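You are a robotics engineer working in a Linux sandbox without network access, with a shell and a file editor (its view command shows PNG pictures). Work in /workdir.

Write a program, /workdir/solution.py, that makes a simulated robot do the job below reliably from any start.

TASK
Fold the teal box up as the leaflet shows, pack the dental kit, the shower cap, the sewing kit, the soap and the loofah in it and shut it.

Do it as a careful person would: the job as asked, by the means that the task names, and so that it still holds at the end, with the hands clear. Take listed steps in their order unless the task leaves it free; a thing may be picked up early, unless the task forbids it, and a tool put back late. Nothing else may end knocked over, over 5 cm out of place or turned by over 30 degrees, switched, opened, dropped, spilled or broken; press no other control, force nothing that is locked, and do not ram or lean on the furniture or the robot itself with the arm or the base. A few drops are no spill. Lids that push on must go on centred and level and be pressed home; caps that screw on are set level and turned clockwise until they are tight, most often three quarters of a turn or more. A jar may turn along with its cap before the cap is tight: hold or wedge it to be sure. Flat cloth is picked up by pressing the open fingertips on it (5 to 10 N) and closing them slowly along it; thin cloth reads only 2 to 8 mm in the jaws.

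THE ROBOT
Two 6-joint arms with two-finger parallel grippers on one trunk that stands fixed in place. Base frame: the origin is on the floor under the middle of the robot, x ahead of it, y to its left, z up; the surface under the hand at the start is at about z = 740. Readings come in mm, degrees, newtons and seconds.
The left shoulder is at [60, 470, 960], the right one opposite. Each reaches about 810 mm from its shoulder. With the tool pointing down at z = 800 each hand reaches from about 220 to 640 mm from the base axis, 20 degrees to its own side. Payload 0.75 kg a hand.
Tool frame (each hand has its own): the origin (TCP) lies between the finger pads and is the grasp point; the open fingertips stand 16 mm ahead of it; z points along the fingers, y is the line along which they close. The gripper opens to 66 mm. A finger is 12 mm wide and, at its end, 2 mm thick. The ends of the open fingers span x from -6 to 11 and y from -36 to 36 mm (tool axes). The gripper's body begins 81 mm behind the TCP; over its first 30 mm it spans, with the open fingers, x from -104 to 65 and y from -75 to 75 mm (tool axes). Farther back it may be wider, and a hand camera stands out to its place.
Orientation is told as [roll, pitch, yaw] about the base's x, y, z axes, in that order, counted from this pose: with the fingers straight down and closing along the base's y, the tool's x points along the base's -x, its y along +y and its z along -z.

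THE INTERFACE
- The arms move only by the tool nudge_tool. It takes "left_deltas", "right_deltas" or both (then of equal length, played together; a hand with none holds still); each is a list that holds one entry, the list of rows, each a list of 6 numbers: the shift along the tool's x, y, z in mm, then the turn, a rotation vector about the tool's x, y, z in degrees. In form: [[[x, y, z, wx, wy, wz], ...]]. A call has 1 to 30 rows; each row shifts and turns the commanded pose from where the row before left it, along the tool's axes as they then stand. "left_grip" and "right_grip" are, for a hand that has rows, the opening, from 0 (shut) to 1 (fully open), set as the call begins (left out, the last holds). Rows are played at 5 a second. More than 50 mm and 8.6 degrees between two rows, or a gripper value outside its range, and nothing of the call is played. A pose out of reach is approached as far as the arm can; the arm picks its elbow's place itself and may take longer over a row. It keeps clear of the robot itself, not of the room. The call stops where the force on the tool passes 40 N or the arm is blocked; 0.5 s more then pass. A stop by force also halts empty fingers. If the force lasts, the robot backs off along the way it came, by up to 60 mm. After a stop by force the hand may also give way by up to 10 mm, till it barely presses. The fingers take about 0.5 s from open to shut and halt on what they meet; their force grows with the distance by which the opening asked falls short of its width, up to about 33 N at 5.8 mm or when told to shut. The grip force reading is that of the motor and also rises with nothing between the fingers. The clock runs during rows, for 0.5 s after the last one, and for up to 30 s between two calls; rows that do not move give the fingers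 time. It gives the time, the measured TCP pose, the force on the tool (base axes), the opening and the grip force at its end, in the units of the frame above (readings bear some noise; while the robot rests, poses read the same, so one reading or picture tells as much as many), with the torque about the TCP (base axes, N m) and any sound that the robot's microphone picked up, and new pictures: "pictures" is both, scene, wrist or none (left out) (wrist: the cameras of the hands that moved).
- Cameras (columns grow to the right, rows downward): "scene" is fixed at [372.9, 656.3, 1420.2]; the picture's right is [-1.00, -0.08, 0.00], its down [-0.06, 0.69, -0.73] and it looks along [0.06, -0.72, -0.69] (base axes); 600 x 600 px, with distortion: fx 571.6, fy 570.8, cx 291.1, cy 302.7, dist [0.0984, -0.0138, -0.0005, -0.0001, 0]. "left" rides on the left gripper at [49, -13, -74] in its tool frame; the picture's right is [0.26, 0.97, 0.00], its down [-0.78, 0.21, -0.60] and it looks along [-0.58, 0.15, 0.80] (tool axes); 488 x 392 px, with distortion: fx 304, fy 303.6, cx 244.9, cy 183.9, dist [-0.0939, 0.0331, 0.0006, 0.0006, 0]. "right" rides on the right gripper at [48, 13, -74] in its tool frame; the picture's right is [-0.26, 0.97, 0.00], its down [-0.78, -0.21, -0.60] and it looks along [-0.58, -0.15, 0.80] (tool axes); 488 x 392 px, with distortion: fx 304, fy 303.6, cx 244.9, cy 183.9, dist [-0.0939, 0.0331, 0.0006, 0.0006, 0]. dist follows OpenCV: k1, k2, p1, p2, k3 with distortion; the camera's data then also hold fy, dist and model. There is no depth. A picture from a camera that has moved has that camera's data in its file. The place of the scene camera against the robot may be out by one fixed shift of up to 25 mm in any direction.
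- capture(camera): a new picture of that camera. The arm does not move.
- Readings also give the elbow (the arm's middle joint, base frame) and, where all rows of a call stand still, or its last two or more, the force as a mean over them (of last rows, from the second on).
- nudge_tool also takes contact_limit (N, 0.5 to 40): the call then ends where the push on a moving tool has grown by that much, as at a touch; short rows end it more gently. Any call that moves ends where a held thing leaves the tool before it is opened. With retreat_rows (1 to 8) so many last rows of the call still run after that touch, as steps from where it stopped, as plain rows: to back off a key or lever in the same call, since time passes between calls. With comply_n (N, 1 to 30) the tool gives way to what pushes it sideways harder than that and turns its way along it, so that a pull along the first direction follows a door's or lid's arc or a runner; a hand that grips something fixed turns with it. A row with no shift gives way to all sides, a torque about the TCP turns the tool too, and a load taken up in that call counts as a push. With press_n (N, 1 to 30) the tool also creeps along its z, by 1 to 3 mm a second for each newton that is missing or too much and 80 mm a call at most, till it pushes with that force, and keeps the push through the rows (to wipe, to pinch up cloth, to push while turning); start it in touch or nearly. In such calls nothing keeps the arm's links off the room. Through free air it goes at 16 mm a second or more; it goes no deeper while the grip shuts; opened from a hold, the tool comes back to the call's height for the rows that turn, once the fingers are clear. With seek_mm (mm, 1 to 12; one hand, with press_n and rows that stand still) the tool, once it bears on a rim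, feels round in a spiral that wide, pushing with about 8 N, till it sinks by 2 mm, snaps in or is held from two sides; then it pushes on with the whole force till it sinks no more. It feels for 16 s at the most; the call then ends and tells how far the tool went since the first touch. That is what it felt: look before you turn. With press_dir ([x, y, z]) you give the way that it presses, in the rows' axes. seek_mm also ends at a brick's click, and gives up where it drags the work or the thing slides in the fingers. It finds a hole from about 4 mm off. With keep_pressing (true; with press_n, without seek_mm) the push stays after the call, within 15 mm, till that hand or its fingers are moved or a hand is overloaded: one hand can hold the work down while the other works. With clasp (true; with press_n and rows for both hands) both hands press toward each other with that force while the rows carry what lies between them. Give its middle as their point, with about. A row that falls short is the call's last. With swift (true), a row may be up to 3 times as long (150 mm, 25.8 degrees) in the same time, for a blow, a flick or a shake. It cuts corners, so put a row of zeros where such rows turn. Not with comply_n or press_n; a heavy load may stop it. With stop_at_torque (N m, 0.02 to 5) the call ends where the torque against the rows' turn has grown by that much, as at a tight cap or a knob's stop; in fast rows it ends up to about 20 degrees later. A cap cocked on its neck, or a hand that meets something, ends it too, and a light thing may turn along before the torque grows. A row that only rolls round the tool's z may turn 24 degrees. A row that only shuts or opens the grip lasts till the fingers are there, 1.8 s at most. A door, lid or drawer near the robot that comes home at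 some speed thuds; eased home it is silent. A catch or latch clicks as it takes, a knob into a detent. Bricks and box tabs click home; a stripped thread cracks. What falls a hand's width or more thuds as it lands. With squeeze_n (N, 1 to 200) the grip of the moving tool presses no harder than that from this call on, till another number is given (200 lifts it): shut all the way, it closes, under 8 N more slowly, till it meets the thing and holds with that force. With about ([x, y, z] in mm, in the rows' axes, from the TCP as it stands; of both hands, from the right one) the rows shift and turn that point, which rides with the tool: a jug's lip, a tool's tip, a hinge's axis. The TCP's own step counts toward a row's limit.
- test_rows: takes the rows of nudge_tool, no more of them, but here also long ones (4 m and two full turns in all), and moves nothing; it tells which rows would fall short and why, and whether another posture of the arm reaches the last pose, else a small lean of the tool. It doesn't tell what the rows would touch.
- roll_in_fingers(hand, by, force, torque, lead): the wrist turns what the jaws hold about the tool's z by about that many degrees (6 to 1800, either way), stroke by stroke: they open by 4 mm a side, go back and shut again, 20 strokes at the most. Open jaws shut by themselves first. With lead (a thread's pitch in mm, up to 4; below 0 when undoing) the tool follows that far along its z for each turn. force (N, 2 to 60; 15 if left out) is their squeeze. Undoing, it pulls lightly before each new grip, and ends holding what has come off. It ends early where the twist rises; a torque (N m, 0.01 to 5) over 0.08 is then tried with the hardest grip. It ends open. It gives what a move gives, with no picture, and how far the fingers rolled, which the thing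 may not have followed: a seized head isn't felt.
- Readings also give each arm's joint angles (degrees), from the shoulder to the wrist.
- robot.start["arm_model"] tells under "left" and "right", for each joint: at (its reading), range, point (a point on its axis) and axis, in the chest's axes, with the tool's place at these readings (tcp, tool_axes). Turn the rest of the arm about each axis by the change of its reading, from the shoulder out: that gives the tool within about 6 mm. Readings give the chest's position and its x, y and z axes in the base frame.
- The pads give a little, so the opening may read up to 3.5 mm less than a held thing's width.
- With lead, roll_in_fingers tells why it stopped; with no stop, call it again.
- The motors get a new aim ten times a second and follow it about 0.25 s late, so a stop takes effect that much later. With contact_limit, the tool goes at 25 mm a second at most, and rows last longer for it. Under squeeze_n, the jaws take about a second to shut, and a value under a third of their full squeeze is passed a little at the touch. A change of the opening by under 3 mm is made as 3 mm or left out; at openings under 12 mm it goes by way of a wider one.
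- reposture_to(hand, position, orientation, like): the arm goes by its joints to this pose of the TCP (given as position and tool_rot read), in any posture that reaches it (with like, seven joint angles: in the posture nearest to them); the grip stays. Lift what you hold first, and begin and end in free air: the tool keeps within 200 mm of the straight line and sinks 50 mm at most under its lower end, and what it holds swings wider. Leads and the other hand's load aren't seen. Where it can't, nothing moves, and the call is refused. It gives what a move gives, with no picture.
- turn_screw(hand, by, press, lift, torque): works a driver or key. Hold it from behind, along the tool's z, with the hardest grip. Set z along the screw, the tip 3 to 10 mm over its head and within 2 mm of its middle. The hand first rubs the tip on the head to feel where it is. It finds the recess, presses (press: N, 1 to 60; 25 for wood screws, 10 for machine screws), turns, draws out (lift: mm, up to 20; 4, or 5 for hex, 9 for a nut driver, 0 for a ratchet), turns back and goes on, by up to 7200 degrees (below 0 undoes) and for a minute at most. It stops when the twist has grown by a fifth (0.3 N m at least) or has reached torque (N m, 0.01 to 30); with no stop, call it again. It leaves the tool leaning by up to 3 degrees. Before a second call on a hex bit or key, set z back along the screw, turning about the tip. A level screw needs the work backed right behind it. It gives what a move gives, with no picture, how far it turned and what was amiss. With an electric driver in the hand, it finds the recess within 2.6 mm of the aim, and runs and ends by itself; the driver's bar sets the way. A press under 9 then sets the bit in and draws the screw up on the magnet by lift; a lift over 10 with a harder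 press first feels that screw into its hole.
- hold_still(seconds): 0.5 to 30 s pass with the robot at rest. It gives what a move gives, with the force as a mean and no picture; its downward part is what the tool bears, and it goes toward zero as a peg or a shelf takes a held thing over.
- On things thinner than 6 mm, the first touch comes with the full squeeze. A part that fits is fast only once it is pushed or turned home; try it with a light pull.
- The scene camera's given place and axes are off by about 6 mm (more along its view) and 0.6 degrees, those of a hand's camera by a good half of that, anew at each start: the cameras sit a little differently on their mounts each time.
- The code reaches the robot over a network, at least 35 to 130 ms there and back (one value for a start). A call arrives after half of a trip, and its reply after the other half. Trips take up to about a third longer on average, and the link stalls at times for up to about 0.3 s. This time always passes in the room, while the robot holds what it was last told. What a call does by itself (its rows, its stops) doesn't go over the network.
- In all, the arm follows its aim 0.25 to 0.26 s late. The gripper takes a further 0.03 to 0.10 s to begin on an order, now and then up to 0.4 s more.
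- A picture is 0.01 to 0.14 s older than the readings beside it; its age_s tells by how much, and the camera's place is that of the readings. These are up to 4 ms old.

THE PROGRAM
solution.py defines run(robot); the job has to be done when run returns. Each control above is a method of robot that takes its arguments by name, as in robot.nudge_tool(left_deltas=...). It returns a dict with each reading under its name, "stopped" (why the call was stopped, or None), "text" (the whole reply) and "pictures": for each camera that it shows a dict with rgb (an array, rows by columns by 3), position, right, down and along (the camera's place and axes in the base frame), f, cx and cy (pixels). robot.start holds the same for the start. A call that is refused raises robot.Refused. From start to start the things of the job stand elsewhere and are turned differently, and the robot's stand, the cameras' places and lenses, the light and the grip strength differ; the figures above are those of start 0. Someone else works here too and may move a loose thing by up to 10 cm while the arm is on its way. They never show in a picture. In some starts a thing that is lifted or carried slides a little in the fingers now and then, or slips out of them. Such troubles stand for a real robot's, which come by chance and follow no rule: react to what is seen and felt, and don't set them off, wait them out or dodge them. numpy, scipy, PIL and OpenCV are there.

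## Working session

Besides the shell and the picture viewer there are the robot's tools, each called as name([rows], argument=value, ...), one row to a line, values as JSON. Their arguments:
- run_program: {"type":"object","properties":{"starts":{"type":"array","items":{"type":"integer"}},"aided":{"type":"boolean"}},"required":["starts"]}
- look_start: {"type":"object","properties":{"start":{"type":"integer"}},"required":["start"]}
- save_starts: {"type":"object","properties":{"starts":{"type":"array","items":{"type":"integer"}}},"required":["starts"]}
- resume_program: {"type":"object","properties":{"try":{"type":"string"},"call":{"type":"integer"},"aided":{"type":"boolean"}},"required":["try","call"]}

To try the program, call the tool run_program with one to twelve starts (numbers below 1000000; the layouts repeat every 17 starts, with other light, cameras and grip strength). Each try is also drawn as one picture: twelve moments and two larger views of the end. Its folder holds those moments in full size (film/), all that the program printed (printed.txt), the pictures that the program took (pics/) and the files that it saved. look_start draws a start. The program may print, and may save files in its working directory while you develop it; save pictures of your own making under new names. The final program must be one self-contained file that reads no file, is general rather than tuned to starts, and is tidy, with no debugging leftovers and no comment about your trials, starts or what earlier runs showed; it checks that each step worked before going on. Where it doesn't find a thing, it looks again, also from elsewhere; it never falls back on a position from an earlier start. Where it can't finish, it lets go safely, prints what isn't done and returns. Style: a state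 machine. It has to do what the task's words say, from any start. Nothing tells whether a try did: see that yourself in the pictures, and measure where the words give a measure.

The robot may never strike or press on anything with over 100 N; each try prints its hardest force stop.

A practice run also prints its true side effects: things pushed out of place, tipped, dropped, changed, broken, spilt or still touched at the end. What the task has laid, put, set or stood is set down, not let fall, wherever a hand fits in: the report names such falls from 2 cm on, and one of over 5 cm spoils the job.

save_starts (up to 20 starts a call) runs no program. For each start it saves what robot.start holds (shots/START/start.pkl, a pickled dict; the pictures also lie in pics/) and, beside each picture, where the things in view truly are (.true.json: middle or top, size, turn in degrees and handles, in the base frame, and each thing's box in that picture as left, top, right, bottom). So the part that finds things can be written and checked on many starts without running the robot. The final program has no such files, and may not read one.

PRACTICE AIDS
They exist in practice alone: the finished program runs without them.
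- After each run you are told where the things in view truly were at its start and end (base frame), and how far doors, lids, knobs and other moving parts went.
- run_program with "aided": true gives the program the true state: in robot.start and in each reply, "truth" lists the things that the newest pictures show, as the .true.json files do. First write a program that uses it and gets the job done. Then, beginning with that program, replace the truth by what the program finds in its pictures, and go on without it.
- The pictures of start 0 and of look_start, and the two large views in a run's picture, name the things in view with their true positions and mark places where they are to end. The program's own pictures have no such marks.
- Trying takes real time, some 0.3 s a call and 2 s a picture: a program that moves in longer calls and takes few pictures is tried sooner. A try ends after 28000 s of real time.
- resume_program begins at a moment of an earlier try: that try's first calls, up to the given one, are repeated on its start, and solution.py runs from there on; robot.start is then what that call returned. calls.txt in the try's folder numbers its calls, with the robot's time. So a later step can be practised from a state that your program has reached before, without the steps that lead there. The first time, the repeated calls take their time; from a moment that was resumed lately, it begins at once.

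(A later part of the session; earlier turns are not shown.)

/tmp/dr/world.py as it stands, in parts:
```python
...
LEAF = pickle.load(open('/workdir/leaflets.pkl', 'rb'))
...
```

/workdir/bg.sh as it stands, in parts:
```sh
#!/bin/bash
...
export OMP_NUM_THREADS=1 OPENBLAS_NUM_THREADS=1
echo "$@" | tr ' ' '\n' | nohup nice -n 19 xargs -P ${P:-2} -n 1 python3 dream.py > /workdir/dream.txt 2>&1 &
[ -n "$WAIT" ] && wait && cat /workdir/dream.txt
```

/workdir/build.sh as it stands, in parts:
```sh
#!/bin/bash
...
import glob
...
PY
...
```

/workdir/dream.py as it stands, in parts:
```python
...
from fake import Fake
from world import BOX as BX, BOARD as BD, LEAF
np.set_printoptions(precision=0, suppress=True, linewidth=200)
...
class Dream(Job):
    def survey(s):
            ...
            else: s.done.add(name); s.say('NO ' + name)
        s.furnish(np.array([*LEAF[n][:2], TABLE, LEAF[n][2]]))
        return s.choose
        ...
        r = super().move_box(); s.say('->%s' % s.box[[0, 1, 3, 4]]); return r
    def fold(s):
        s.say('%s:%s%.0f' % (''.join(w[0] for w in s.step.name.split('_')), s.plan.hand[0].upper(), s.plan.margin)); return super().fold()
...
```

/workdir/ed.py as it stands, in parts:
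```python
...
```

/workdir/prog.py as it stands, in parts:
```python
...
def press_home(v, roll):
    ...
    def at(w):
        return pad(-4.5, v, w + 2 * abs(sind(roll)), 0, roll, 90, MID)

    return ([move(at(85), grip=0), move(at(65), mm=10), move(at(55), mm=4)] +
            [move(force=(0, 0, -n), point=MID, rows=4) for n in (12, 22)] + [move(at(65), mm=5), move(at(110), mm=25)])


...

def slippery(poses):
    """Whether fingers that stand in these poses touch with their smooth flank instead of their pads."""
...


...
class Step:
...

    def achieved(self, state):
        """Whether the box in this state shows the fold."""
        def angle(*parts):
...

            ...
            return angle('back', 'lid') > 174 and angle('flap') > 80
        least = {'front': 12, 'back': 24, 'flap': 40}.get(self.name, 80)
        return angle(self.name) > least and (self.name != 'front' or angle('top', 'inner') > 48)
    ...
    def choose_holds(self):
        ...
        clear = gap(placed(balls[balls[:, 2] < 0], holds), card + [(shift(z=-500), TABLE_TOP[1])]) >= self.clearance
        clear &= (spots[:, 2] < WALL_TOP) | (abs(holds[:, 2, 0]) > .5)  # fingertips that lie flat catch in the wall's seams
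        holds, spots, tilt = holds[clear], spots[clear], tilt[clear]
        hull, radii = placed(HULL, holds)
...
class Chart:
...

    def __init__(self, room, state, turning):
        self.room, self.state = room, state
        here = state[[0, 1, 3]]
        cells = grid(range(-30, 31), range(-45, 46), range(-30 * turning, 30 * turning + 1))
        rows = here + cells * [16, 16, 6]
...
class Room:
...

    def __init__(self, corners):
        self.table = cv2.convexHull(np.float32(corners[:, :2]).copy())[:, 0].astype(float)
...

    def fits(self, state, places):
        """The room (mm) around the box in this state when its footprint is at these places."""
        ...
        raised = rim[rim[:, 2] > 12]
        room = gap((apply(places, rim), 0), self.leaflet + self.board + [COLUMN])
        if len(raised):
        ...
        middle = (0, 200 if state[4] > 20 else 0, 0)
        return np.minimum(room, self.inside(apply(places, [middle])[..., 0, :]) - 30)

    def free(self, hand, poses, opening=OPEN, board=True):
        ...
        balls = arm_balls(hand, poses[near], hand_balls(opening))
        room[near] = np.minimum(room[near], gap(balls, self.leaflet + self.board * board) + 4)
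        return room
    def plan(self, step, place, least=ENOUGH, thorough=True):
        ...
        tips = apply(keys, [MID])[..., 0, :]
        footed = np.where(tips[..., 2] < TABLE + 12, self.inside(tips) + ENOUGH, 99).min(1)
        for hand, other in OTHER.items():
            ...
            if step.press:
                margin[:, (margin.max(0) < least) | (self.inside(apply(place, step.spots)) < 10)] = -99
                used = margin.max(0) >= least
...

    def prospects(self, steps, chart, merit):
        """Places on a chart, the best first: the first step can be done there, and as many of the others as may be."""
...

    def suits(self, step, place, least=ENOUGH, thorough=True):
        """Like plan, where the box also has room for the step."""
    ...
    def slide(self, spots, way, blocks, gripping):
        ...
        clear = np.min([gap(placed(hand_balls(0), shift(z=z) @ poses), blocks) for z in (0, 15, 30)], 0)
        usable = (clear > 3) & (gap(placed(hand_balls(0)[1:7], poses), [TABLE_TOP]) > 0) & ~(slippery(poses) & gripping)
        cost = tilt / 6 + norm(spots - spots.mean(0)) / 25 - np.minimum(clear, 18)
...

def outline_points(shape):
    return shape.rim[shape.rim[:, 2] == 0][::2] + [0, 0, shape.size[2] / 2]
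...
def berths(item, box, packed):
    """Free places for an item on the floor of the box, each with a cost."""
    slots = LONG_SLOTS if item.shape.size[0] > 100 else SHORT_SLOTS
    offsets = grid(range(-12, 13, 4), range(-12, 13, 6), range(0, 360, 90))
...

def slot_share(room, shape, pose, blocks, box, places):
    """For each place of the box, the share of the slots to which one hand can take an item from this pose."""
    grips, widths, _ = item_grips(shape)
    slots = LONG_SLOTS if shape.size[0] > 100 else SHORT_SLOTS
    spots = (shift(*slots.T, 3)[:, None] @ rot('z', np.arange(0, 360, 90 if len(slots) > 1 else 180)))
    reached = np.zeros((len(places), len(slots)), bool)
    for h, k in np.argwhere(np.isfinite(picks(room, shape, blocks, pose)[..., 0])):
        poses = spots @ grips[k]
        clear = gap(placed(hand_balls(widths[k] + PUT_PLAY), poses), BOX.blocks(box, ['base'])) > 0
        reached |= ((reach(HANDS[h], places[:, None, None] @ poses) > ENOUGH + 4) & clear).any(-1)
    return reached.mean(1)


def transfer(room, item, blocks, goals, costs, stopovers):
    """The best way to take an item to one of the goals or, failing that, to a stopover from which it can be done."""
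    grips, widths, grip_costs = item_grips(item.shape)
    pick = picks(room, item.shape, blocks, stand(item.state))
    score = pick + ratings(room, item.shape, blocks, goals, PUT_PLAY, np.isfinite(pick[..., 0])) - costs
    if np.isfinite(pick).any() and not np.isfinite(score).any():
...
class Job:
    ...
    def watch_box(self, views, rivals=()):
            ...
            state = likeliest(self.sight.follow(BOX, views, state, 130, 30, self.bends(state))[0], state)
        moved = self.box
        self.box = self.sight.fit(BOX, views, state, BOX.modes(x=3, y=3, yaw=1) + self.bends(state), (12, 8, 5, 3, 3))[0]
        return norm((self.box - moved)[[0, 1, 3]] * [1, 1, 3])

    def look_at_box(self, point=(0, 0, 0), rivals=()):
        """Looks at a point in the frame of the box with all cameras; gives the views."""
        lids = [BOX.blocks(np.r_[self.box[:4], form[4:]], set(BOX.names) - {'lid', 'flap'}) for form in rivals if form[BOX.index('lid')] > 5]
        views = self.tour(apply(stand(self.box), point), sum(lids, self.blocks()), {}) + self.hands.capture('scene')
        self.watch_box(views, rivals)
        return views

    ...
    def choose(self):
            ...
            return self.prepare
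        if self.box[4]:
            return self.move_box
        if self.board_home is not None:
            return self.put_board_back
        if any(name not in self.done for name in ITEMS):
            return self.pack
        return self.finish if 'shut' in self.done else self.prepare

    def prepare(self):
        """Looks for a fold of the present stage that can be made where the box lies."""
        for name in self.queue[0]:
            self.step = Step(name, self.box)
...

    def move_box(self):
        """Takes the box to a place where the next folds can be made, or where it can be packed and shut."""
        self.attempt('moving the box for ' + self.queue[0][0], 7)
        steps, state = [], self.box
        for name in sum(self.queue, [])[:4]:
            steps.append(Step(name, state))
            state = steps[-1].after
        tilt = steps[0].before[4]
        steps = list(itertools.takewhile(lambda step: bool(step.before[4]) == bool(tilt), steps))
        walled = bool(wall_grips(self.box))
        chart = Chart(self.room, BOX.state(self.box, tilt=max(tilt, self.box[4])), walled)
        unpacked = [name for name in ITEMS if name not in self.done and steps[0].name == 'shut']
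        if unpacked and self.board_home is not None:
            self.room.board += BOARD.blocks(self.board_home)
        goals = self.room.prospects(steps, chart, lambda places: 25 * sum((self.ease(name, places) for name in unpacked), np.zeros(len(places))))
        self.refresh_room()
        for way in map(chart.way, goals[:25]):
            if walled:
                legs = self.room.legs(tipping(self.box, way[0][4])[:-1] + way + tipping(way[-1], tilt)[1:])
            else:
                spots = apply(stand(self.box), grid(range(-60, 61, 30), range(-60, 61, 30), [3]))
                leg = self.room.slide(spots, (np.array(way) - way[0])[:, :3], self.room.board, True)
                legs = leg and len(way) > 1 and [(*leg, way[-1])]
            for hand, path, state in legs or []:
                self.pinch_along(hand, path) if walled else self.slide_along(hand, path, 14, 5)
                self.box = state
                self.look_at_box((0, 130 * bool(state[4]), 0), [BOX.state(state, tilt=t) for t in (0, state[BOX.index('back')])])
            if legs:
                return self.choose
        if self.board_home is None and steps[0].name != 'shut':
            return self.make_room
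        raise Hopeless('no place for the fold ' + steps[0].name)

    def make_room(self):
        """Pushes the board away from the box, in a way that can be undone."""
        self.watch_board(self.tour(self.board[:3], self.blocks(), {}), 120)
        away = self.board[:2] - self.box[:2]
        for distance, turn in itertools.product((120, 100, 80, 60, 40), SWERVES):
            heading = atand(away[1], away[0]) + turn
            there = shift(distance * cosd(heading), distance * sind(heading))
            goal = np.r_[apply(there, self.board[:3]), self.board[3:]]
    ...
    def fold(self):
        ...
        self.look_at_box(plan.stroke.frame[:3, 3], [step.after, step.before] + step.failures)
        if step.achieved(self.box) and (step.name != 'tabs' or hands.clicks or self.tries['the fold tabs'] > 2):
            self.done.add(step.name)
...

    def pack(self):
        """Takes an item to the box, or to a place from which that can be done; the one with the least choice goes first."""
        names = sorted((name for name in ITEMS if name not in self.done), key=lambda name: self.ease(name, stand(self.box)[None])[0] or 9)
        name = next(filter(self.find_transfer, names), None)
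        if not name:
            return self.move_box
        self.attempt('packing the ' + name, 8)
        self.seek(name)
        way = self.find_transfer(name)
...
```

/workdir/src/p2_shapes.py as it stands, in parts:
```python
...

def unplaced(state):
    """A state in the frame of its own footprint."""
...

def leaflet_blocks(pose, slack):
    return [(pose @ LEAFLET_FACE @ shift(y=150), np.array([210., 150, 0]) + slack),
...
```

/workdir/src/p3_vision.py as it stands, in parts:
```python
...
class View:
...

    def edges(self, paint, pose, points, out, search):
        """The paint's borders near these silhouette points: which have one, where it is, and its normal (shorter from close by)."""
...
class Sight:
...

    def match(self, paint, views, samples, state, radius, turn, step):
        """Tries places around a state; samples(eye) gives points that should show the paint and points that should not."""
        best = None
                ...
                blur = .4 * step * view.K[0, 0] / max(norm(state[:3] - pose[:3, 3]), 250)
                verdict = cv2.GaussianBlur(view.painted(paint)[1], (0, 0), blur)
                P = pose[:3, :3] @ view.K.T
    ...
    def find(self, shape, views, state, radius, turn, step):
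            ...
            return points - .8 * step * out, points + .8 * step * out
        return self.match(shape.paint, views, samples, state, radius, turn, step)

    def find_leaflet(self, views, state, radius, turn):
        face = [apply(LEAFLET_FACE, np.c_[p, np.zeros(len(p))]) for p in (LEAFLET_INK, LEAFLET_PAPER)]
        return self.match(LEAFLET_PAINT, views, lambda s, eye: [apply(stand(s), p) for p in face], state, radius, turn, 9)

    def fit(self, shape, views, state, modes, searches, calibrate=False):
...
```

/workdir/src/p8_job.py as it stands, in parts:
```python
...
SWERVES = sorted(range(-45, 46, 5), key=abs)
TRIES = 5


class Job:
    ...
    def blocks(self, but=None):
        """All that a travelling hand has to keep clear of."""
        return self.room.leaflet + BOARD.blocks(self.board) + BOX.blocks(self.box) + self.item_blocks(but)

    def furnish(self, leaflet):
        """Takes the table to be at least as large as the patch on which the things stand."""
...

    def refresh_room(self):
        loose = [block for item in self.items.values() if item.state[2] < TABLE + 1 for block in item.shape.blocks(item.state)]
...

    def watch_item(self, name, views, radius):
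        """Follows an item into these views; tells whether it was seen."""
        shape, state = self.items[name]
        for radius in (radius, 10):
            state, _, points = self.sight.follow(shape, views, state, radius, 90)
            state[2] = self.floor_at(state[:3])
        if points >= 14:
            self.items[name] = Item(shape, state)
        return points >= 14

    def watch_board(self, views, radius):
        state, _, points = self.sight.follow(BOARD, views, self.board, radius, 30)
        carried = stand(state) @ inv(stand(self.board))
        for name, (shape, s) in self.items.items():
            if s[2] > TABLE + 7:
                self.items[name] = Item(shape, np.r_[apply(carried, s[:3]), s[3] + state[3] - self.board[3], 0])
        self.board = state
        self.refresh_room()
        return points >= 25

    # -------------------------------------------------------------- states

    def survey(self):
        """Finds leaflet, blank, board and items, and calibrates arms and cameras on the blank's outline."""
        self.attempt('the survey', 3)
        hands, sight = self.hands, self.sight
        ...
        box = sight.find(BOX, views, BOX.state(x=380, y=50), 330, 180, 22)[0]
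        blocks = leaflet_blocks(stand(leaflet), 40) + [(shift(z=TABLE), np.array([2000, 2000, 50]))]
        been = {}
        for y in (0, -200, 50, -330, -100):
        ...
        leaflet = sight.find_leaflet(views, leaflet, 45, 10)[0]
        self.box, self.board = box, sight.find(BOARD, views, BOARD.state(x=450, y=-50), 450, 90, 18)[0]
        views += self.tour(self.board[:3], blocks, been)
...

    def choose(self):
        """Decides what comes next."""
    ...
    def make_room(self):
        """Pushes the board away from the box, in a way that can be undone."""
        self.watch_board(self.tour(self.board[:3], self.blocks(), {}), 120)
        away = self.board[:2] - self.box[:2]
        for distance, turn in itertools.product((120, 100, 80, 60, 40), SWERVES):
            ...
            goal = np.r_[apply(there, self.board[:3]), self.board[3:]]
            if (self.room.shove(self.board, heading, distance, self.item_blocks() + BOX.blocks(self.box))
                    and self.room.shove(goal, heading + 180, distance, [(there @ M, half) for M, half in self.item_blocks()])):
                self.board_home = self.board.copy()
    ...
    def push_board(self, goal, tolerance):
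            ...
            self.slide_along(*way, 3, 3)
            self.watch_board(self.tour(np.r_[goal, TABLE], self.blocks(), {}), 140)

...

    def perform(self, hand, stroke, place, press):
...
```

View /workdir/v/a.png

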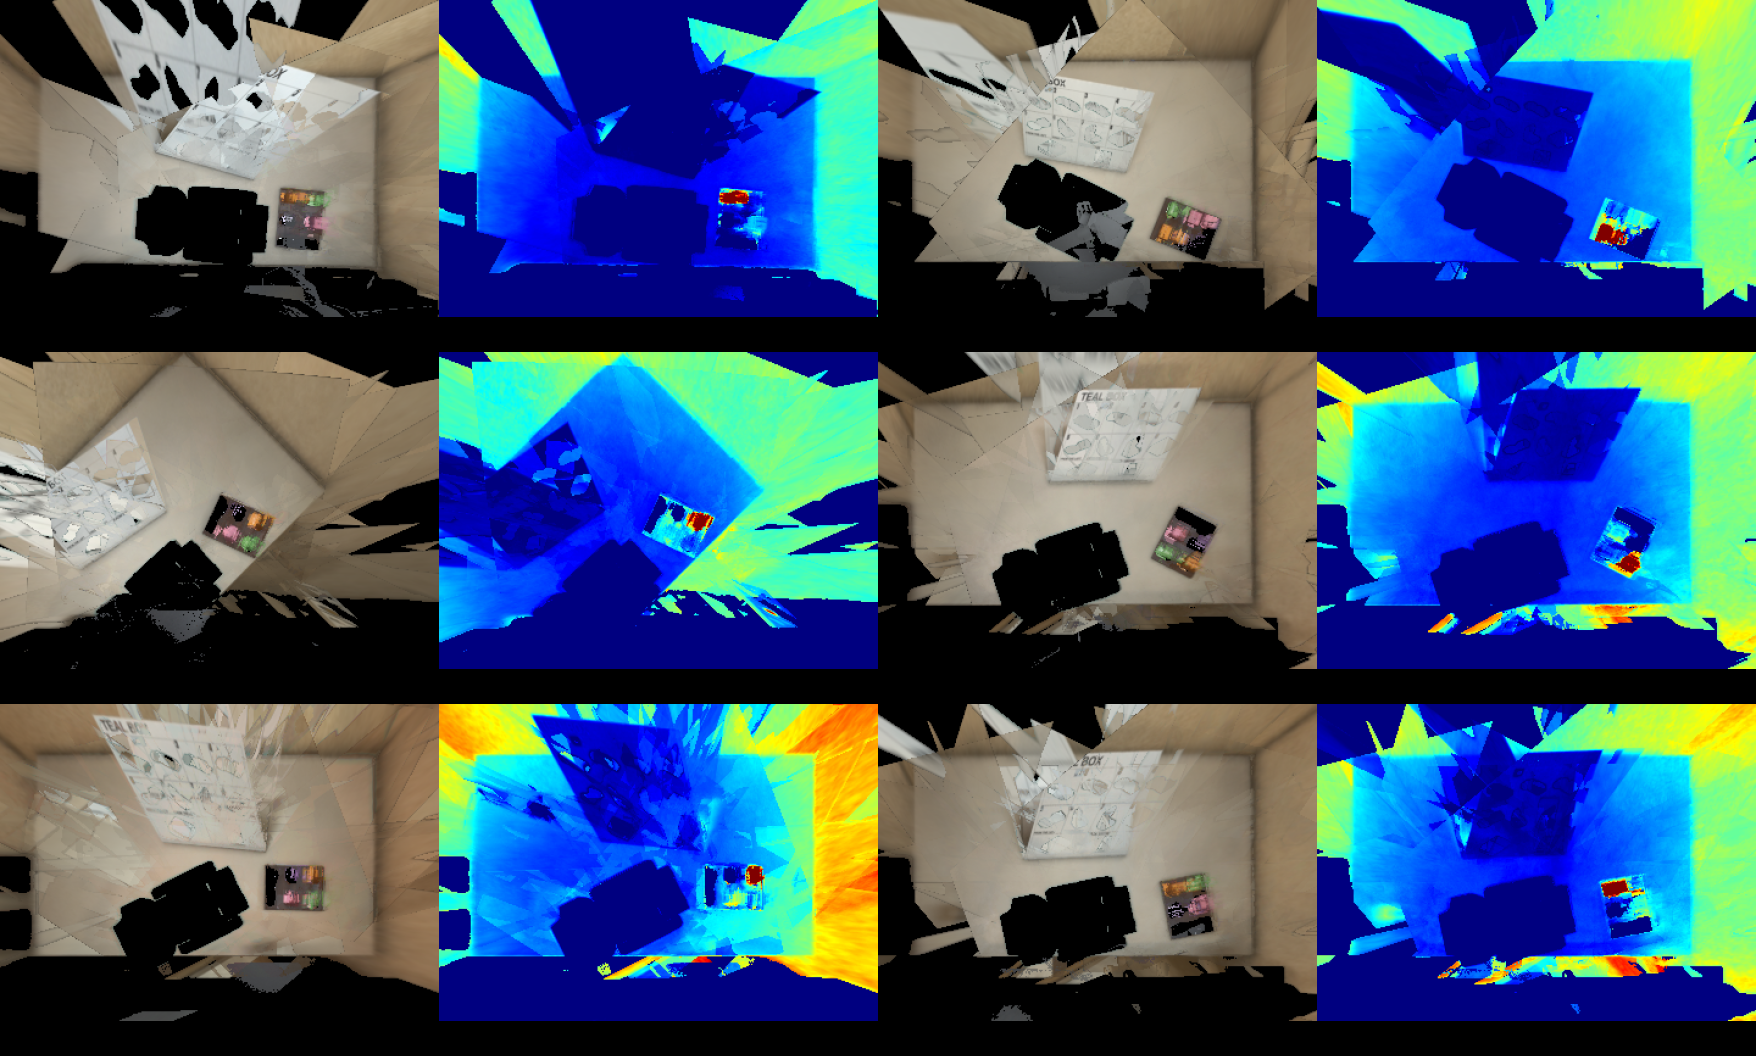

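```bash
cd /workdir && cat >> world.py <<'E'
SIDE={0:655,1:632,2:770,3:815,4:640,5:770,6:690,7:653,8:715,9:750,10:740,11:770,12:765,13:810,14:740,15:650,16:695}
FRONT={0:190,1:168,2:167,3:170,4:225,5:180,6:178,7:215,8:185,9:245,10:220,11:160,12:180,13:165,14:170,15:205,16:172}
def desk(n):
    import numpy as np
    a=0 if n in (0,1,4,7,15) else 45; x,y=FRONT[n]+415,700-SIDE[n]; c,s=np.cos(np.radians(a)),np.sin(np.radians(a))
    return np.array([c*x-s*y,s*x+c*y,740.,a])
E
python3 - <<'E'
from ed import *
sub('p2','''def leaflet_blocks(pose, slack):''','''DESK = np.array([415., 700.])


def walls(pose, distances):
    """Blocks for walls round a point, at a distance for each heading."""
    return [(pose @ rot('z', heading) @ shift(far + 500), np.array([500., 2000, 2000])) for heading, far in distances.items()]


def leaflet_blocks(pose, slack):''')
sub('p3','''    def edges(self, paint,''','''    def paleness(self):
        """High on the table, lower on the yellower walls and floor, and 0 on things that are dark or cold in colour."""
        warmth = np.log((self.rgb[..., 0] + 5) / (self.rgb[..., 2] + 5))
        return np.clip(.38 - warmth, -.25, .25) * (self.rgb.max(-1) > 70) * (warmth > 0)

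    def edges(self, paint,''',
'''    def match(self, paint, views, samples, state, radius, turn, step):
        """Tries places around a state; samples(eye) gives points that should show the paint and points that should not."""''',
'''    def match(self, judge, views, samples, state, radius, turn, step):
        """Tries places around a state; samples(state, eye) gives points where judge(view) should be high, and where low."""''',
'cv2.GaussianBlur(view.painted(paint)[1], (0, 0), blur)','cv2.GaussianBlur(judge(view), (0, 0), blur)',
'self.match(shape.paint, views, samples','self.match(lambda view: view.painted(shape.paint)[1], views, samples',
'''        return self.match(LEAFLET_PAINT, views, lambda s, eye: [apply(stand(s), p) for p in face], state, radius, turn, 9)
''','''        return self.match(lambda view: view.painted(LEAFLET_PAINT)[1], views, lambda s, eye: [apply(stand(s), p) for p in face], state, radius, turn, 9)

    def find_desk(self, views, state):
        """The table's middle and its heading away from the robot."""
        def rim(half):
            return np.c_[np.r_[grid((-1, 1), np.linspace(-.95, .95, 15)), grid(np.linspace(-.95, .95, 14), (-1, 1))] * half, np.zeros(58)]

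        for radius, turn, step in ((330, 35, 24), (12, 1, 6)):
            state = self.match(View.paleness, views, lambda s, eye: [apply(stand(s), rim(DESK + d)) for d in (-step - 8, step + 8)], state, radius, turn, step)[0]
        return state
''')
E
./build.sh; cat > /tmp/a.py <<'E'
import sys; sys.path.insert(0,'/workdir')
import rec, ov, devjob, re
from tv import *
from world import *
for d in ('076_start0','076_start1','076_start2','076_start15','067_start4','067_start7'):
    L=rec.load(d,False); J=ov.job_near(d,0); S=J['sight']; n=int(d.split('t')[-1])
    V=[v for l in L if l[0]<=J['calls'] and l[3]['pictures'] for v in ov.views_at(L,l[0])][-16:]
    g=np.r_[apply(stand(np.r_[LEAF[n][:2],740,LEAF[n][2]]),(0,-130,0)),LEAF[n][2]+90]
    t=time.time(); s=S.find_desk(V,g); c=apply(rot('z',-s[3]),s[:3]); print(d,s,g-s,'front',c[0]-415,FRONT[n],'side',700-c[1],SIDE[n],round(time.time()-t,1))
for n in range(17):
    g=np.r_[apply(stand(np.r_[LEAF[n][:2],740,LEAF[n][2]]),(0,-130,0)),LEAF[n][2]+90]
    print(n,(Sight().find_desk(start_views(n),g)-desk(n))[[0,1,3]].round(),end='; ')
E
python3 /tmp/a.py
```

```text
076_start0 [575.4  56.6 740.   -0.8] [-34.   20.    0.  -14.2] front 159.56268630159025 190 side 635.1477348108187 655 0.9
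076_start1 [586.   62.6 740.    0.3] [-44.   30.    0.  -10.3] front 171.2884840041222 168 side 640.4345460631927 632 0.9
076_start2 [481.5 356.4 740.   44.6] [-32.   14.    0.   -9.6] front 178.05280696812895 167 side 784.7728031789904 770 0.9
076_start15 [631.   62.7 740.    0.4] [ 56.  -76.    0.    0.6] front 216.39250815643538 205 side 641.1383825273889 650 0.9
067_start4 [626.   61.8 740.    0. ] [ 14. -24.   0.  -7.] front 210.99119665022704 225 side 638.3820683862988 640 0.9
067_start7 [629.1  62.5 740.    0.6] [-38.   30.    0.    1.4] front 214.74124710680417 215 side 644.6084243240815 653 0.9
0 [-16.  -0.   0.]; 1 [-9.  1. -0.]; 2 [4. 2. 0.]; 3 [-37. -24.   0.]; 4 [152.  12.  -1.]; 5 [-4. 19. -5.]; 6 [10. 13. -2.]; 7 [37.  3.  0.]; 8 [-37.  -1.   3.]; 9 [ 7. -2.  2.]; 10 [ 5. 20. -2.]; 11 [ 0. -4.  0.]; 12 [ 9. 15. -3.]; 13 [31. 10.  1.]; 14 [-5.  5.  3.]; 15 [69.  9.  1.]; 16 [ 7. 30. -3.]; 
```

```bash
cd /workdir && pkill -f dream.py; python3 - <<'E'
from ed import *
# holders
sub('p6','''def slippery(poses):''','''def snagging(poses):
    """Whether fingers in these poses lie so flat that their thin ends would catch in the card."""
    return abs(poses[..., 2, 1]) > .6


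def slippery(poses):''',
'''        clear &= (spots[:, 2] < WALL_TOP) | (abs(holds[:, 2, 0]) > .5)  # fingertips that lie flat catch in the wall's seams
''','''        clear &= ~snagging(holds)
''',
'& ~(slippery(poses) & gripping)','& ~((slippery(poses) | snagging(poses)) & gripping)',
'''    def achieved(self, state):
        """Whether the box in this state shows the fold."""''','''    def achieved(self, state, lenient):
        """Whether the box in this state shows the fold."""''',
'''.get(self.name, 80)''','''.get(self.name, 85.5 if self.name in SIDES and not lenient else 80)''')
block('p6','''    def __init__(self, corners):''','''    def fits(self''','''    def __init__(self, desk, leaflet):
        self.desk, self.board = stand(desk), []
        behind = walls(self.desk, {0: DESK[0] - 10, 90: DESK[1] - 10, -90: DESK[1] - 10})
        self.fixtures = leaflet_blocks(stand(leaflet), 10) + [wall for wall in behind if gap((np.array([*SHOULDER.values()]), 600), [wall]) < 0]

    def inside(self, points):
        """How far points lie within the table's edges."""
        return (DESK - abs(apply(inv(self.desk), points)[..., :2])).min(-1)

''')
sub('p6','self.leaflet + self.board + [COLUMN]','self.fixtures + self.board + [COLUMN]','gap(balls, self.leaflet + self.board * board)','gap(balls, self.fixtures + self.board * board)',
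'self.inside(tips) + ENOUGH, 99)','self.inside(tips) - 10, 99)','self.inside(apply(place, step.spots)) < 10','self.inside(apply(place, step.spots)) < 25','[middle])[..., 0, :]) - 30)','[middle])[..., 0, :]) - 50)')
sub('p5','pad(-4.5, v, w','pad(-7, v, w','move(at(65), mm=10), move(at(55), mm=4)',"move(at(65), mm=7, duty='aim'), move(at(55), mm=4)")
sub('p8','return self.room.leaflet + BOARD','return self.room.fixtures + BOARD')
block('p8','    def furnish(','    def refresh_room','')
block('p8','    def watch_item(','    # -------------------------------------------------------------- states','''    def watch_item(self, name, views, radius):
        """Follows an item into these views; tells whether it was seen."""
        shape, state = self.items[name]
        yaw, period = state[3], 90 if np.ptp(shape.size[:2]) < 5 else 180
        for radius in (radius, 10):
            state, _, points = self.sight.follow(shape, views, state, radius, 90)
            state[2:4] = self.floor_at(state[:3]), yaw + (state[3] - yaw + period / 2) % period - period / 2
        if points >= 14:
            self.items[name] = Item(shape, state)
        return points >= 14

    def look_at_board(self, expected):
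        """Follows the board, which has gone where most of the items on it have gone."""
        views = self.tour(np.r_[expected, TABLE], self.blocks(), {}) + self.hands.capture('scene')
        guesses = []
        for name, (_, old) in list(self.items.items()):
            if old[2] > TABLE + 7 and self.watch_item(name, views, 160):
                new = self.items[name].state
                guesses.append(np.r_[apply(stand(new) @ inv(stand(old)), self.board[:3])[:2], TABLE, self.board[3] + new[3] - old[3], 0])
        self.board = self.sight.fit(BOARD, views, np.median(guesses or [self.board], 0), BOARD.modes(x=5, y=5, yaw=3), (12, 8, 5, 3))[0]
        for name in self.items:
            self.watch_item(name, views, 10)
        self.refresh_room()

''')
sub('p8','''        blocks = leaflet_blocks(stand(leaflet), 40) + [(shift(z=TABLE), np.array([2000, 2000, 50]))]
''','''        unknown = walls(np.eye(4), dict.fromkeys(range(-90, 91, 30), OWN_SPACE))
        blocks = leaflet_blocks(stand(leaflet), 40) + [(shift(z=TABLE), np.array([2000, 2000, 50]))] + unknown
''','TRIES = 5\n','TRIES = 5\nOWN_SPACE = 620\n')
block('p8','''        self.box, self.board = box, sight.find(BOARD''','''    def choose(self''','''        kit = sight.find(ITEMS['dental kit'], views, BOARD.state(x=450, y=-50, z=TABLE + BOARD.thick), 500, 90, 14)[0]
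        views += self.tour(kit[:3], blocks, been)
        self.box, self.board, self.items = box, BOARD.state(kit, z=TABLE), {name: Item(shape, kit) for name, shape in ITEMS.items()}
        for radius in (260, 10):
            unseen = [name for name in ITEMS if not self.watch_item(name, views, radius)]
            if unseen:
                raise Failed('not found: ' + ', '.join(unseen))
            x, y = np.mean([item.state[:2] for item in self.items.values()], 0)
            self.board = sight.follow(BOARD, views, BOARD.state(self.board, x=x, y=y), 60, 90)[0]
        self.room = Room(sight.find_desk(views, np.r_[apply(stand(leaflet), (0, -130, 0)), leaflet[3] + 90]), leaflet)
        self.refresh_room()
        return self.choose

''')
sub('p8','''        self.watch_board(self.tour(self.board[:3], self.blocks(), {}), 120)
        away''','''        self.look_at_board(self.board[:2])
        away''','''        self.watch_board(self.tour(self.board[:3], self.blocks(), {}), 120)
        self.push''','''        self.look_at_board(self.board[:2])
        self.push''','self.watch_board(self.tour(np.r_[goal, TABLE], self.blocks(), {}), 140)','self.look_at_board(goal)',
'''            if (self.room.shove(self.board, heading, distance, self.item_blocks() + BOX.blocks(self.box))
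''','''            if (self.room.inside(goal[:3]) > 70 and gap((BOARD.rim_points(BOARD.frames(goal)), 0), self.room.fixtures) > 20
                    and self.room.shove(self.board, heading, distance, self.item_blocks() + BOX.blocks(self.box))
''')
sub('dream.py','s.furnish(np.array([*LEAF[n][:2], TABLE, LEAF[n][2]]))','s.room = Room(desk(n), np.array([*LEAF[n][:2], TABLE, LEAF[n][2]])); s.refresh_room()','BD, LEAF','BD, LEAF, desk')
block('devjob.py','    def watch_board','    def perform','''    def look_at_board(s, expected):
        super().look_at_board(expected); t = s.r.truth.get('sundries board')
        print('   see', s.r.calls, 'board', s.board[:4], t and ('err', s.board[:2] - t['centre'][:2], round((s.board[3] - t['yaw'] + 90) % 180 - 90, 1)))
''')
E
./build.sh; grep -n "ease" src/p8_job.py; ls dreams; python3 -c "
import pickle
L=pickle.load(open('layouts.pkl','rb'))
for n in range(17): print(n,[(k[:2],*map(int,v['centre'][:2]),int(v['yaw'])) for k,v in L[n][1].items() if k[:2] in ('de','sh','se','so','lo')])"
```

```text
189:        goals = self.room.prospects(steps, chart, lambda places: 25 * sum((self.ease(name, places) for name in unpacked), np.zeros(len(places))))
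283:        names = sorted((name for name in ITEMS if name not in self.done), key=lambda name: self.ease(name, stand(self.box)[None])[0] or 9)
297:    def ease(self, name, places):
450:            elif m.duty == 'release':
10.pkl
11.pkl
12.pkl
16.pkl
2.pkl
3.pkl
5.pkl
6.pkl
8.pkl
9.pkl
0 [('de', 268, -315, 85), ('sh', 346, -369, 85), ('se', 353, -274, 85), ('so', 433, -376, 85), ('lo', 441, -281, 85)]
1 [('de', 275, -440, 158), ('sh', 350, -382, 158), ('se', 261, -346, 158), ('so', 383, -300, 158), ('lo', 293, -265, 158)]
2 [('de', 569, 12, -25), ('sh', 490, -42, -25), ('se', 577, -82, -25), ('so', 453, -122, -25), ('lo', 540, -162, -25)]
3 [('de', 612, -200, -136), ('sh', 589, -108, -136), ('se', 520, -175, -136), ('so', 527, -45, -136), ('lo', 459, -112, -136)]
4 [('de', 503, -210, -2), ('sh', 453, -291, -2), ('se', 549, -293, -2), ('so', 451, -379, -2), ('lo', 547, -381, -2)]
5 [('de', 604, -157, -137), ('sh', 584, -64, -137), ('se', 513, -129, -137), ('so', 524, 1, -137), ('lo', 453, -64, -137)]
6 [('de', 444, -115, 142), ('sh', 532, -80, 142), ('se', 457, -21, 142), ('so', 587, -11, 142), ('lo', 511, 49, 142)]
7 [('de', 334, -379, 101), ('sh', 424, -411, 101), ('se', 406, -317, 101), ('so', 510, -395, 101), ('lo', 492, -300, 101)]
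8 [('de', 604, -9, -54), ('sh', 510, -18, -54), ('se', 566, -96, -54), ('so', 438, -70, -54), ('lo', 495, -148, -54)]
9 [('de', 627, 40, -68), ('sh', 533, 54, -68), ('se', 569, -35, -68), ('so', 451, 21, -68), ('lo', 487, -68, -68)]
10 [('de', 532, 27, 31), ('sh', 532, -68, 31), ('se', 615, -19, 31), ('so', 577, -144, 31), ('lo', 659, -95, 31)]
11 [('de', 623, -179, -139), ('sh', 607, -85, -139), ('se', 534, -148, -139), ('so', 549, -19, -139), ('lo', 476, -81, -139)]
12 [('de', 514, -6, 133), ('sh', 607, 15, 133), ('se', 541, 85, 133), ('so', 671, 75, 133), ('lo', 606, 145, 133)]
13 [('de', 643, 70, -32), ('sh', 559, 25, -32), ('se', 640, -25, -32), ('so', 512, -49, -32), ('lo', 594, -100, -32)]
14 [('de', 576, 74, -19), ('sh', 504, 12, -19), ('se', 595, -19, -19), ('so', 475, -71, -19), ('lo', 566, -102, -19)]
15 [('de', 558, -394, -118), ('sh', 508, -314, -118), ('se', 463, -399, -118), ('so', 430, -273, -118), ('lo', 385, -358, -118)]
16 [('de', 636, -20, -68), ('sh', 542, -7, -68), ('se', 579, -96, -68), ('so', 461, -41, -68), ('lo', 497, -130, -68)]
```

```bash
cd /workdir && python3 - <<'E'
from ed import *
block('p6','    def prospects(self','    def suits(self','''    def roomy(self, states, chart):
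        """The numbers of the places on a chart where these states of the box fit, shuffled, each with a value."""
        places = places_of(chart.rows)
        clear = np.where(np.isfinite(chart.far), 30., 0)
        for s in states:
            ok = clear >= ENOUGH
            clear[ok] = np.minimum(clear[ok], self.fits(s, places[ok]))
        fitting = np.random.default_rng(0).permutation(np.flatnonzero(clear >= ENOUGH))
        return fitting, (clear / 3 - chart.far / 35)[fitting]

    def workplaces(self, step, chart):
        """Values and numbers of places on a chart where a step can be done."""
        places, rated = places_of(chart.rows), []
        fitting, values = self.roomy(step.states[::-1], chart)
        near = step.within_reach(places[fitting])
        for k, value in zip(fitting[near][:2000], values[near]):
            plan = len(rated) < 120 and self.plan(step, places[k], AMPLE - 4, False)
            if plan:
                rated.append((value + 2 * plan.score, k))
        return [(value, k) for value, k in sorted(rated, reverse=True)[:60] if self.plan(step, places[k], AMPLE - 4)]

    def ranked(self, rated, steps, chart):
        """The numbers of rated places, the best first: those where as many of these steps as may be can follow."""
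        def worth(value, k):
            plans = (self.suits(step, places_of(chart.rows[k]), AMPLE - 4, False) for step in steps)
            return value + sum(6 + plan.score / 3 for plan in itertools.takewhile(bool, plans))

        return [k for _, k in sorted(rated, key=lambda pair: -worth(*pair))]

''')
block('p8','    def move_box(self','    def make_room','''    def move_box(self):
        """Takes the box to a place where the next folds can be made."""
        self.attempt('moving the box for ' + self.queue[0][0], 7)
        steps, state = [], self.box
        for name in sum(self.queue, [])[:4]:
            steps.append(Step(name, state))
            state = steps[-1].after
        tilt = steps[0].before[4]
        later = list(itertools.takewhile(lambda step: bool(step.before[4]) == bool(tilt), steps[1:]))
        chart = Chart(self.room, BOX.state(self.box, tilt=max(tilt, self.box[4])))
        if self.bring_box(chart, self.room.ranked(self.room.workplaces(steps[0], chart), later, chart), tilt):
            return self.choose
        if self.board_home is None:
            return self.make_room
        raise Hopeless('no place for the fold ' + steps[0].name)

    def set_out(self):
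        """Lays the box down where the items can be brought to it and, if it may be, where it can be shut."""
        self.attempt('moving the box for packing', 7)
        chart, shut = Chart(self.room, self.box), Step('shut', self.box)
        if self.board_home is not None:
            self.room.board += BOARD.blocks(self.board_home)
        fitting, values = (a[:4000] for a in self.room.roomy([shut.before], chart))
        for name, weight in zip(self.unpacked(), (120, 30, 30, 30, 30)):
            values = values + weight * self.ease(name, places_of(chart.rows[fitting]))
        goals = self.room.ranked(sorted(zip(values, fitting), reverse=True)[:250], [shut], chart)
        self.refresh_room()
        if not self.bring_box(chart, goals, 0):
            raise Hopeless('no place for packing')
        return self.choose

    def bring_box(self, chart, goals, tilt):
        """Takes the box to the first of the goals that it can be brought to; tells whether there was one."""
        for way in map(chart.way, goals[:40]):
            if chart.walled:
                legs = self.room.legs(tipping(self.box, way[0][4])[:-1] + way + tipping(way[-1], tilt)[1:])
            else:
                spots = apply(stand(self.box), grid(range(-60, 61, 30), range(-60, 61, 30), [3]))
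                leg = self.room.slide(spots, (np.array(way) - way[0])[:, :3], self.room.board, True)
                legs = leg and len(way) > 1 and [(*leg, way[-1])]
            for hand, path, state in legs or []:
                self.pinch_along(hand, path) if chart.walled else self.slide_along(hand, path, 14, 5)
                self.place_box(state)
                self.look_at_box((0, 130 * bool(state[4]), 0), [BOX.state(state, tilt=t) for t in (0, state[BOX.index('back')])])
            if legs:
                return True
        return False

''')
sub('p6','''    def __init__(self, room, state, turning):
        self.room, self.state = room, state
''','''    def __init__(self, room, state):
        self.room, self.state, self.walled = room, state, bool(wall_grips(state))
''','range(-30 * turning, 30 * turning + 1)','range(-30, 31) if self.walled else [0]')
sub('p8','''        if self.box[4]:
            return self.move_box
        if self.board_home is not None:
            return self.put_board_back
        if any(name not in self.done for name in ITEMS):
            return self.pack
        return self.finish if 'shut' in self.done else self.prepare
''','''        if self.box[4]:
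            return self.set_out
        if self.board_home is not None and (self.unpacked() or 'shut' in self.done):
            return self.put_board_back
        if self.unpacked():
            return self.pack
        return self.finish if 'shut' in self.done else self.prepare

    def unpacked(self):
        return [name for name in ITEMS if name not in self.done]
''','''        moved = self.box
        self.box = self.sight.fit(BOX, views, state, BOX.modes(x=3, y=3, yaw=1) + self.bends(state), (12, 8, 5, 3, 3))[0]
        return norm((self.box - moved)[[0, 1, 3]] * [1, 1, 3])
''','''        moved = self.box
        self.place_box(self.sight.fit(BOX, views, state, BOX.modes(x=3, y=3, yaw=1) + self.bends(state), (12, 8, 5, 3, 3))[0])
        return norm((self.box - moved)[[0, 1, 3]] * [1, 1, 3])

    def place_box(self, state):
        """Notes a new state of the box; what is packed goes along."""
        for name in self.done & set(ITEMS):
            self.items[name] = Item(ITEMS[name], carried(self.items[name].state, self.box, state))
        self.box = state
''','''                new = self.items[name].state
                guesses.append(np.r_[apply(stand(new) @ inv(stand(old)), self.board[:3])[:2], TABLE, self.board[3] + new[3] - old[3], 0])
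        self.board = self.sight.fit(BOARD, views, np.median(guesses or [self.board], 0), BOARD.modes(x=5, y=5, yaw=3), (12, 8, 5, 3))[0]
        for name in self.items:
''','''                guesses.append(carried(self.board, old, self.items[name].state))
        guess = np.median(guesses, 0) if guesses else self.sight.follow(BOARD, views, np.r_[expected, self.board[2:]], 60, 20)[0]
        self.board = self.sight.fit(BOARD, views, guess, BOARD.modes(x=5, y=5, yaw=3), (12, 8, 5, 3))[0]
        for name in self.unpacked():
''',"step.achieved(self.box) and","step.achieved(self.box, self.tries['the fold ' + step.name] > 2) and")
sub('p2','''def unplaced(state):''','''def carried(state, old, new):
    """A state that goes along with another thing's move on the table."""
    return np.r_[apply(stand(new) @ inv(stand(old)), state[:3])[:2], state[2], state[3] + new[3] - old[3], state[4:]]


def unplaced(state):''')
block('p8','    def pack(self','        self.attempt(\'packing the','''    def pack(self):
        """Takes an item to the box, or to a place from which that can be done; the long one goes first."""
        names = [name for name in self.unpacked() if is_long(ITEMS[name])]
        names = names or sorted(self.unpacked(), key=lambda name: self.ease(name, stand(self.box)[None])[0])
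        name = next(filter(self.find_transfer, names), None)
        if not name:
            return self.set_out
''')
sub('p7','''def outline_points(shape):''','''def is_long(shape):
    return shape.size[0] > 100


def outline_points(shape):''','LONG_SLOTS if item.shape.size[0] > 100 else','LONG_SLOTS if is_long(item.shape) else')
block('p7','def slot_share(','def transfer(','''def slot_share(room, shape, pose, blocks, box, places):
    """For each place of the box, the share of the slots to which an item can be taken from this pose; half counts if it needs a new grip."""
    grips, widths, costs = item_grips(shape)
    slots = LONG_SLOTS if is_long(shape) else SHORT_SLOTS
    spots = shift(*slots.T, 3)[:, None] @ rot('z', np.arange(0, 360, 180 if is_long(shape) else 90))
    direct = np.isfinite(picks(room, shape, blocks, pose)[..., 0])
    share = np.zeros((len(places), len(slots)))
    for h, k in np.argwhere(direct | (costs < 3.5)):
        poses = spots @ grips[k]
        clear = gap(placed(hand_balls(widths[k] + PUT_PLAY), poses), BOX.blocks(box, ['base'])) > 2
        for slot, turn in np.argwhere(clear):
            worth = (1 - costs[k] / 60) * (1 if direct[h, k] else .5)
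            todo = np.flatnonzero(share[:, slot] < worth)
            share[todo[straddles(room, HANDS[h], places[todo] @ poses[slot, turn], OPEN, []) > ENOUGH + 4], slot] = worth
    return share.mean(1)


''')
sub('dream.py','''    def fold(s):''','''    def set_out(s):
        r = super().set_out(); s.say('=>%s' % s.box[[0, 1, 3]]); return r
    def fold(s):''')
E
./build.sh; ./bg.sh 10 16 6 11 5 3 2 8 9 12 13 14 0 1 4 7 15; sleep 560; cat dream.txt
```

```text
16 r:L28 l> ->[352 190 80  0] l:R28 l> ->[384 190 86  0] rfe:L18 lfe:L18 l> ->[464 158 104  0] rbe:L28 lbe:L12 l> ->[368 158 146  0] f:L28 i:L28 t:L28 l> ->[304 286 176  0] b:L27 lw:L25 f:R28 l> ->[352 334 194 36] rw:R27 l> =>[304 126 278] l> =>[336 110 314] l> =>[336 110 320] de:l49~ de:l0 se:r24 sh:r36 lo:r12 so:r12 s:L17 | DONE sim 789 calls 430 pics 184 cpu 191 low 14
10 r:L23 l> ->[413 246 144  0] l:L24 rfe:L28 lfe:L28 rbe:L28 lbe:L25 l> ->[317 102 174  0] f:L28 i:L28 t:L28 l> ->[349 86 24  0] b:R28 l> ->[509 182 90 36] rw:L28 lw:R28 l> ->[589 278 126 36] f:R28 l> =>[333 102 -18] l> =>[333 118 -24] l> =>[333 102 -18] l> =>[333 118 -24] l> =>[333 102 -18] l> =>[333 118 -24] l> =>[333 102 -18] TROUBLE(moving the box for packing keeps failing) | FAIL sim 633 calls 351 pics 150 cpu 221 low 17
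11 r:L28 l> ->[388 182 89  0] l:R28 rfe:L28 lfe:L21 l> ->[420 166 137  0] rbe:L28 lbe:L20 f:L23 i:L28 t:L28 b:L28 lw:R27 l> ->[548 214 131 36] rw:L28 f:R28 l> =>[308 22  5] de:r24 sh:r24 so:r24 se:r0 lo:r0 l> ->[308 38 -7  0] s:L17 | DONE sim 725 calls 386 pics 157 cpu 112 low 18
6 r:L28 ->[290 231 44  0] board[ 73 -95] push:r30 left1 l> ->[370 119 62  0] l:R28 rfe:L28 lfe:R28 l> ->[418 87 140  0] rbe:L26 lbe:R16 f:L28 i:L26 t:L28 l> ->[402 247 164  0] b:L28 f:R27 l> ->[546 215 116 36] rw:L28 lw:R28 l> =>[290 103 278] board[-73 94] push:r30 left1 de:r24 so:r48~ sh:r12 so:r12 se:r24~ se:l12 l> =>[338 151 308] lo:l12 s:L17 | DONE sim 845 calls 440 pics 188 cpu 162 low 16
3 r:L28 l> ->[365 177 76  0] l:R28 l> ->[365 177 70  0] rfe:L22 ->[365 177 70  0] board[ 61 -104] push:r15 left1 l> ->[413 65 40  0] lfe:R28 rbe:L28 lbe:L28 l> ->[365 33 16  0] f:R28 i:R28 t:R28 b:R28 l> ->[525 -31 52 36] rw:L28 lw:R28 f:L28 l> =>[317 33  4] board[-60 103] push:r15 left1 de:r24 sh:r24 so:l36 se:r0 lo:r0 s:L20 | DONE sim 768 calls 415 pics 174 cpu 145 low 22
5 r:L28 l> ->[350 197 79  0] l:R22 ->[350 197 79  0] board[ 58 -105] push:r30 left1 l> ->[382 117 151  0] rfe:L28 lfe:L28 l> ->[414 69 145  0] rbe:L28 lbe:R28 f:L28 i:L28 t:L28 l> ->[398 213 169  0] b:L28 f:R28 l> ->[542 213 115 36] rw:L28 lw:R28 l> =>[286 85 271] board[-58 105] push:r15 left1 de:r24 sh:r24 se:r0 lo:r24 l> =>[334 85 307] so:r24~ so:r12 s:L17 | DONE sim 807 calls 431 pics 186 cpu 171 low 7
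```

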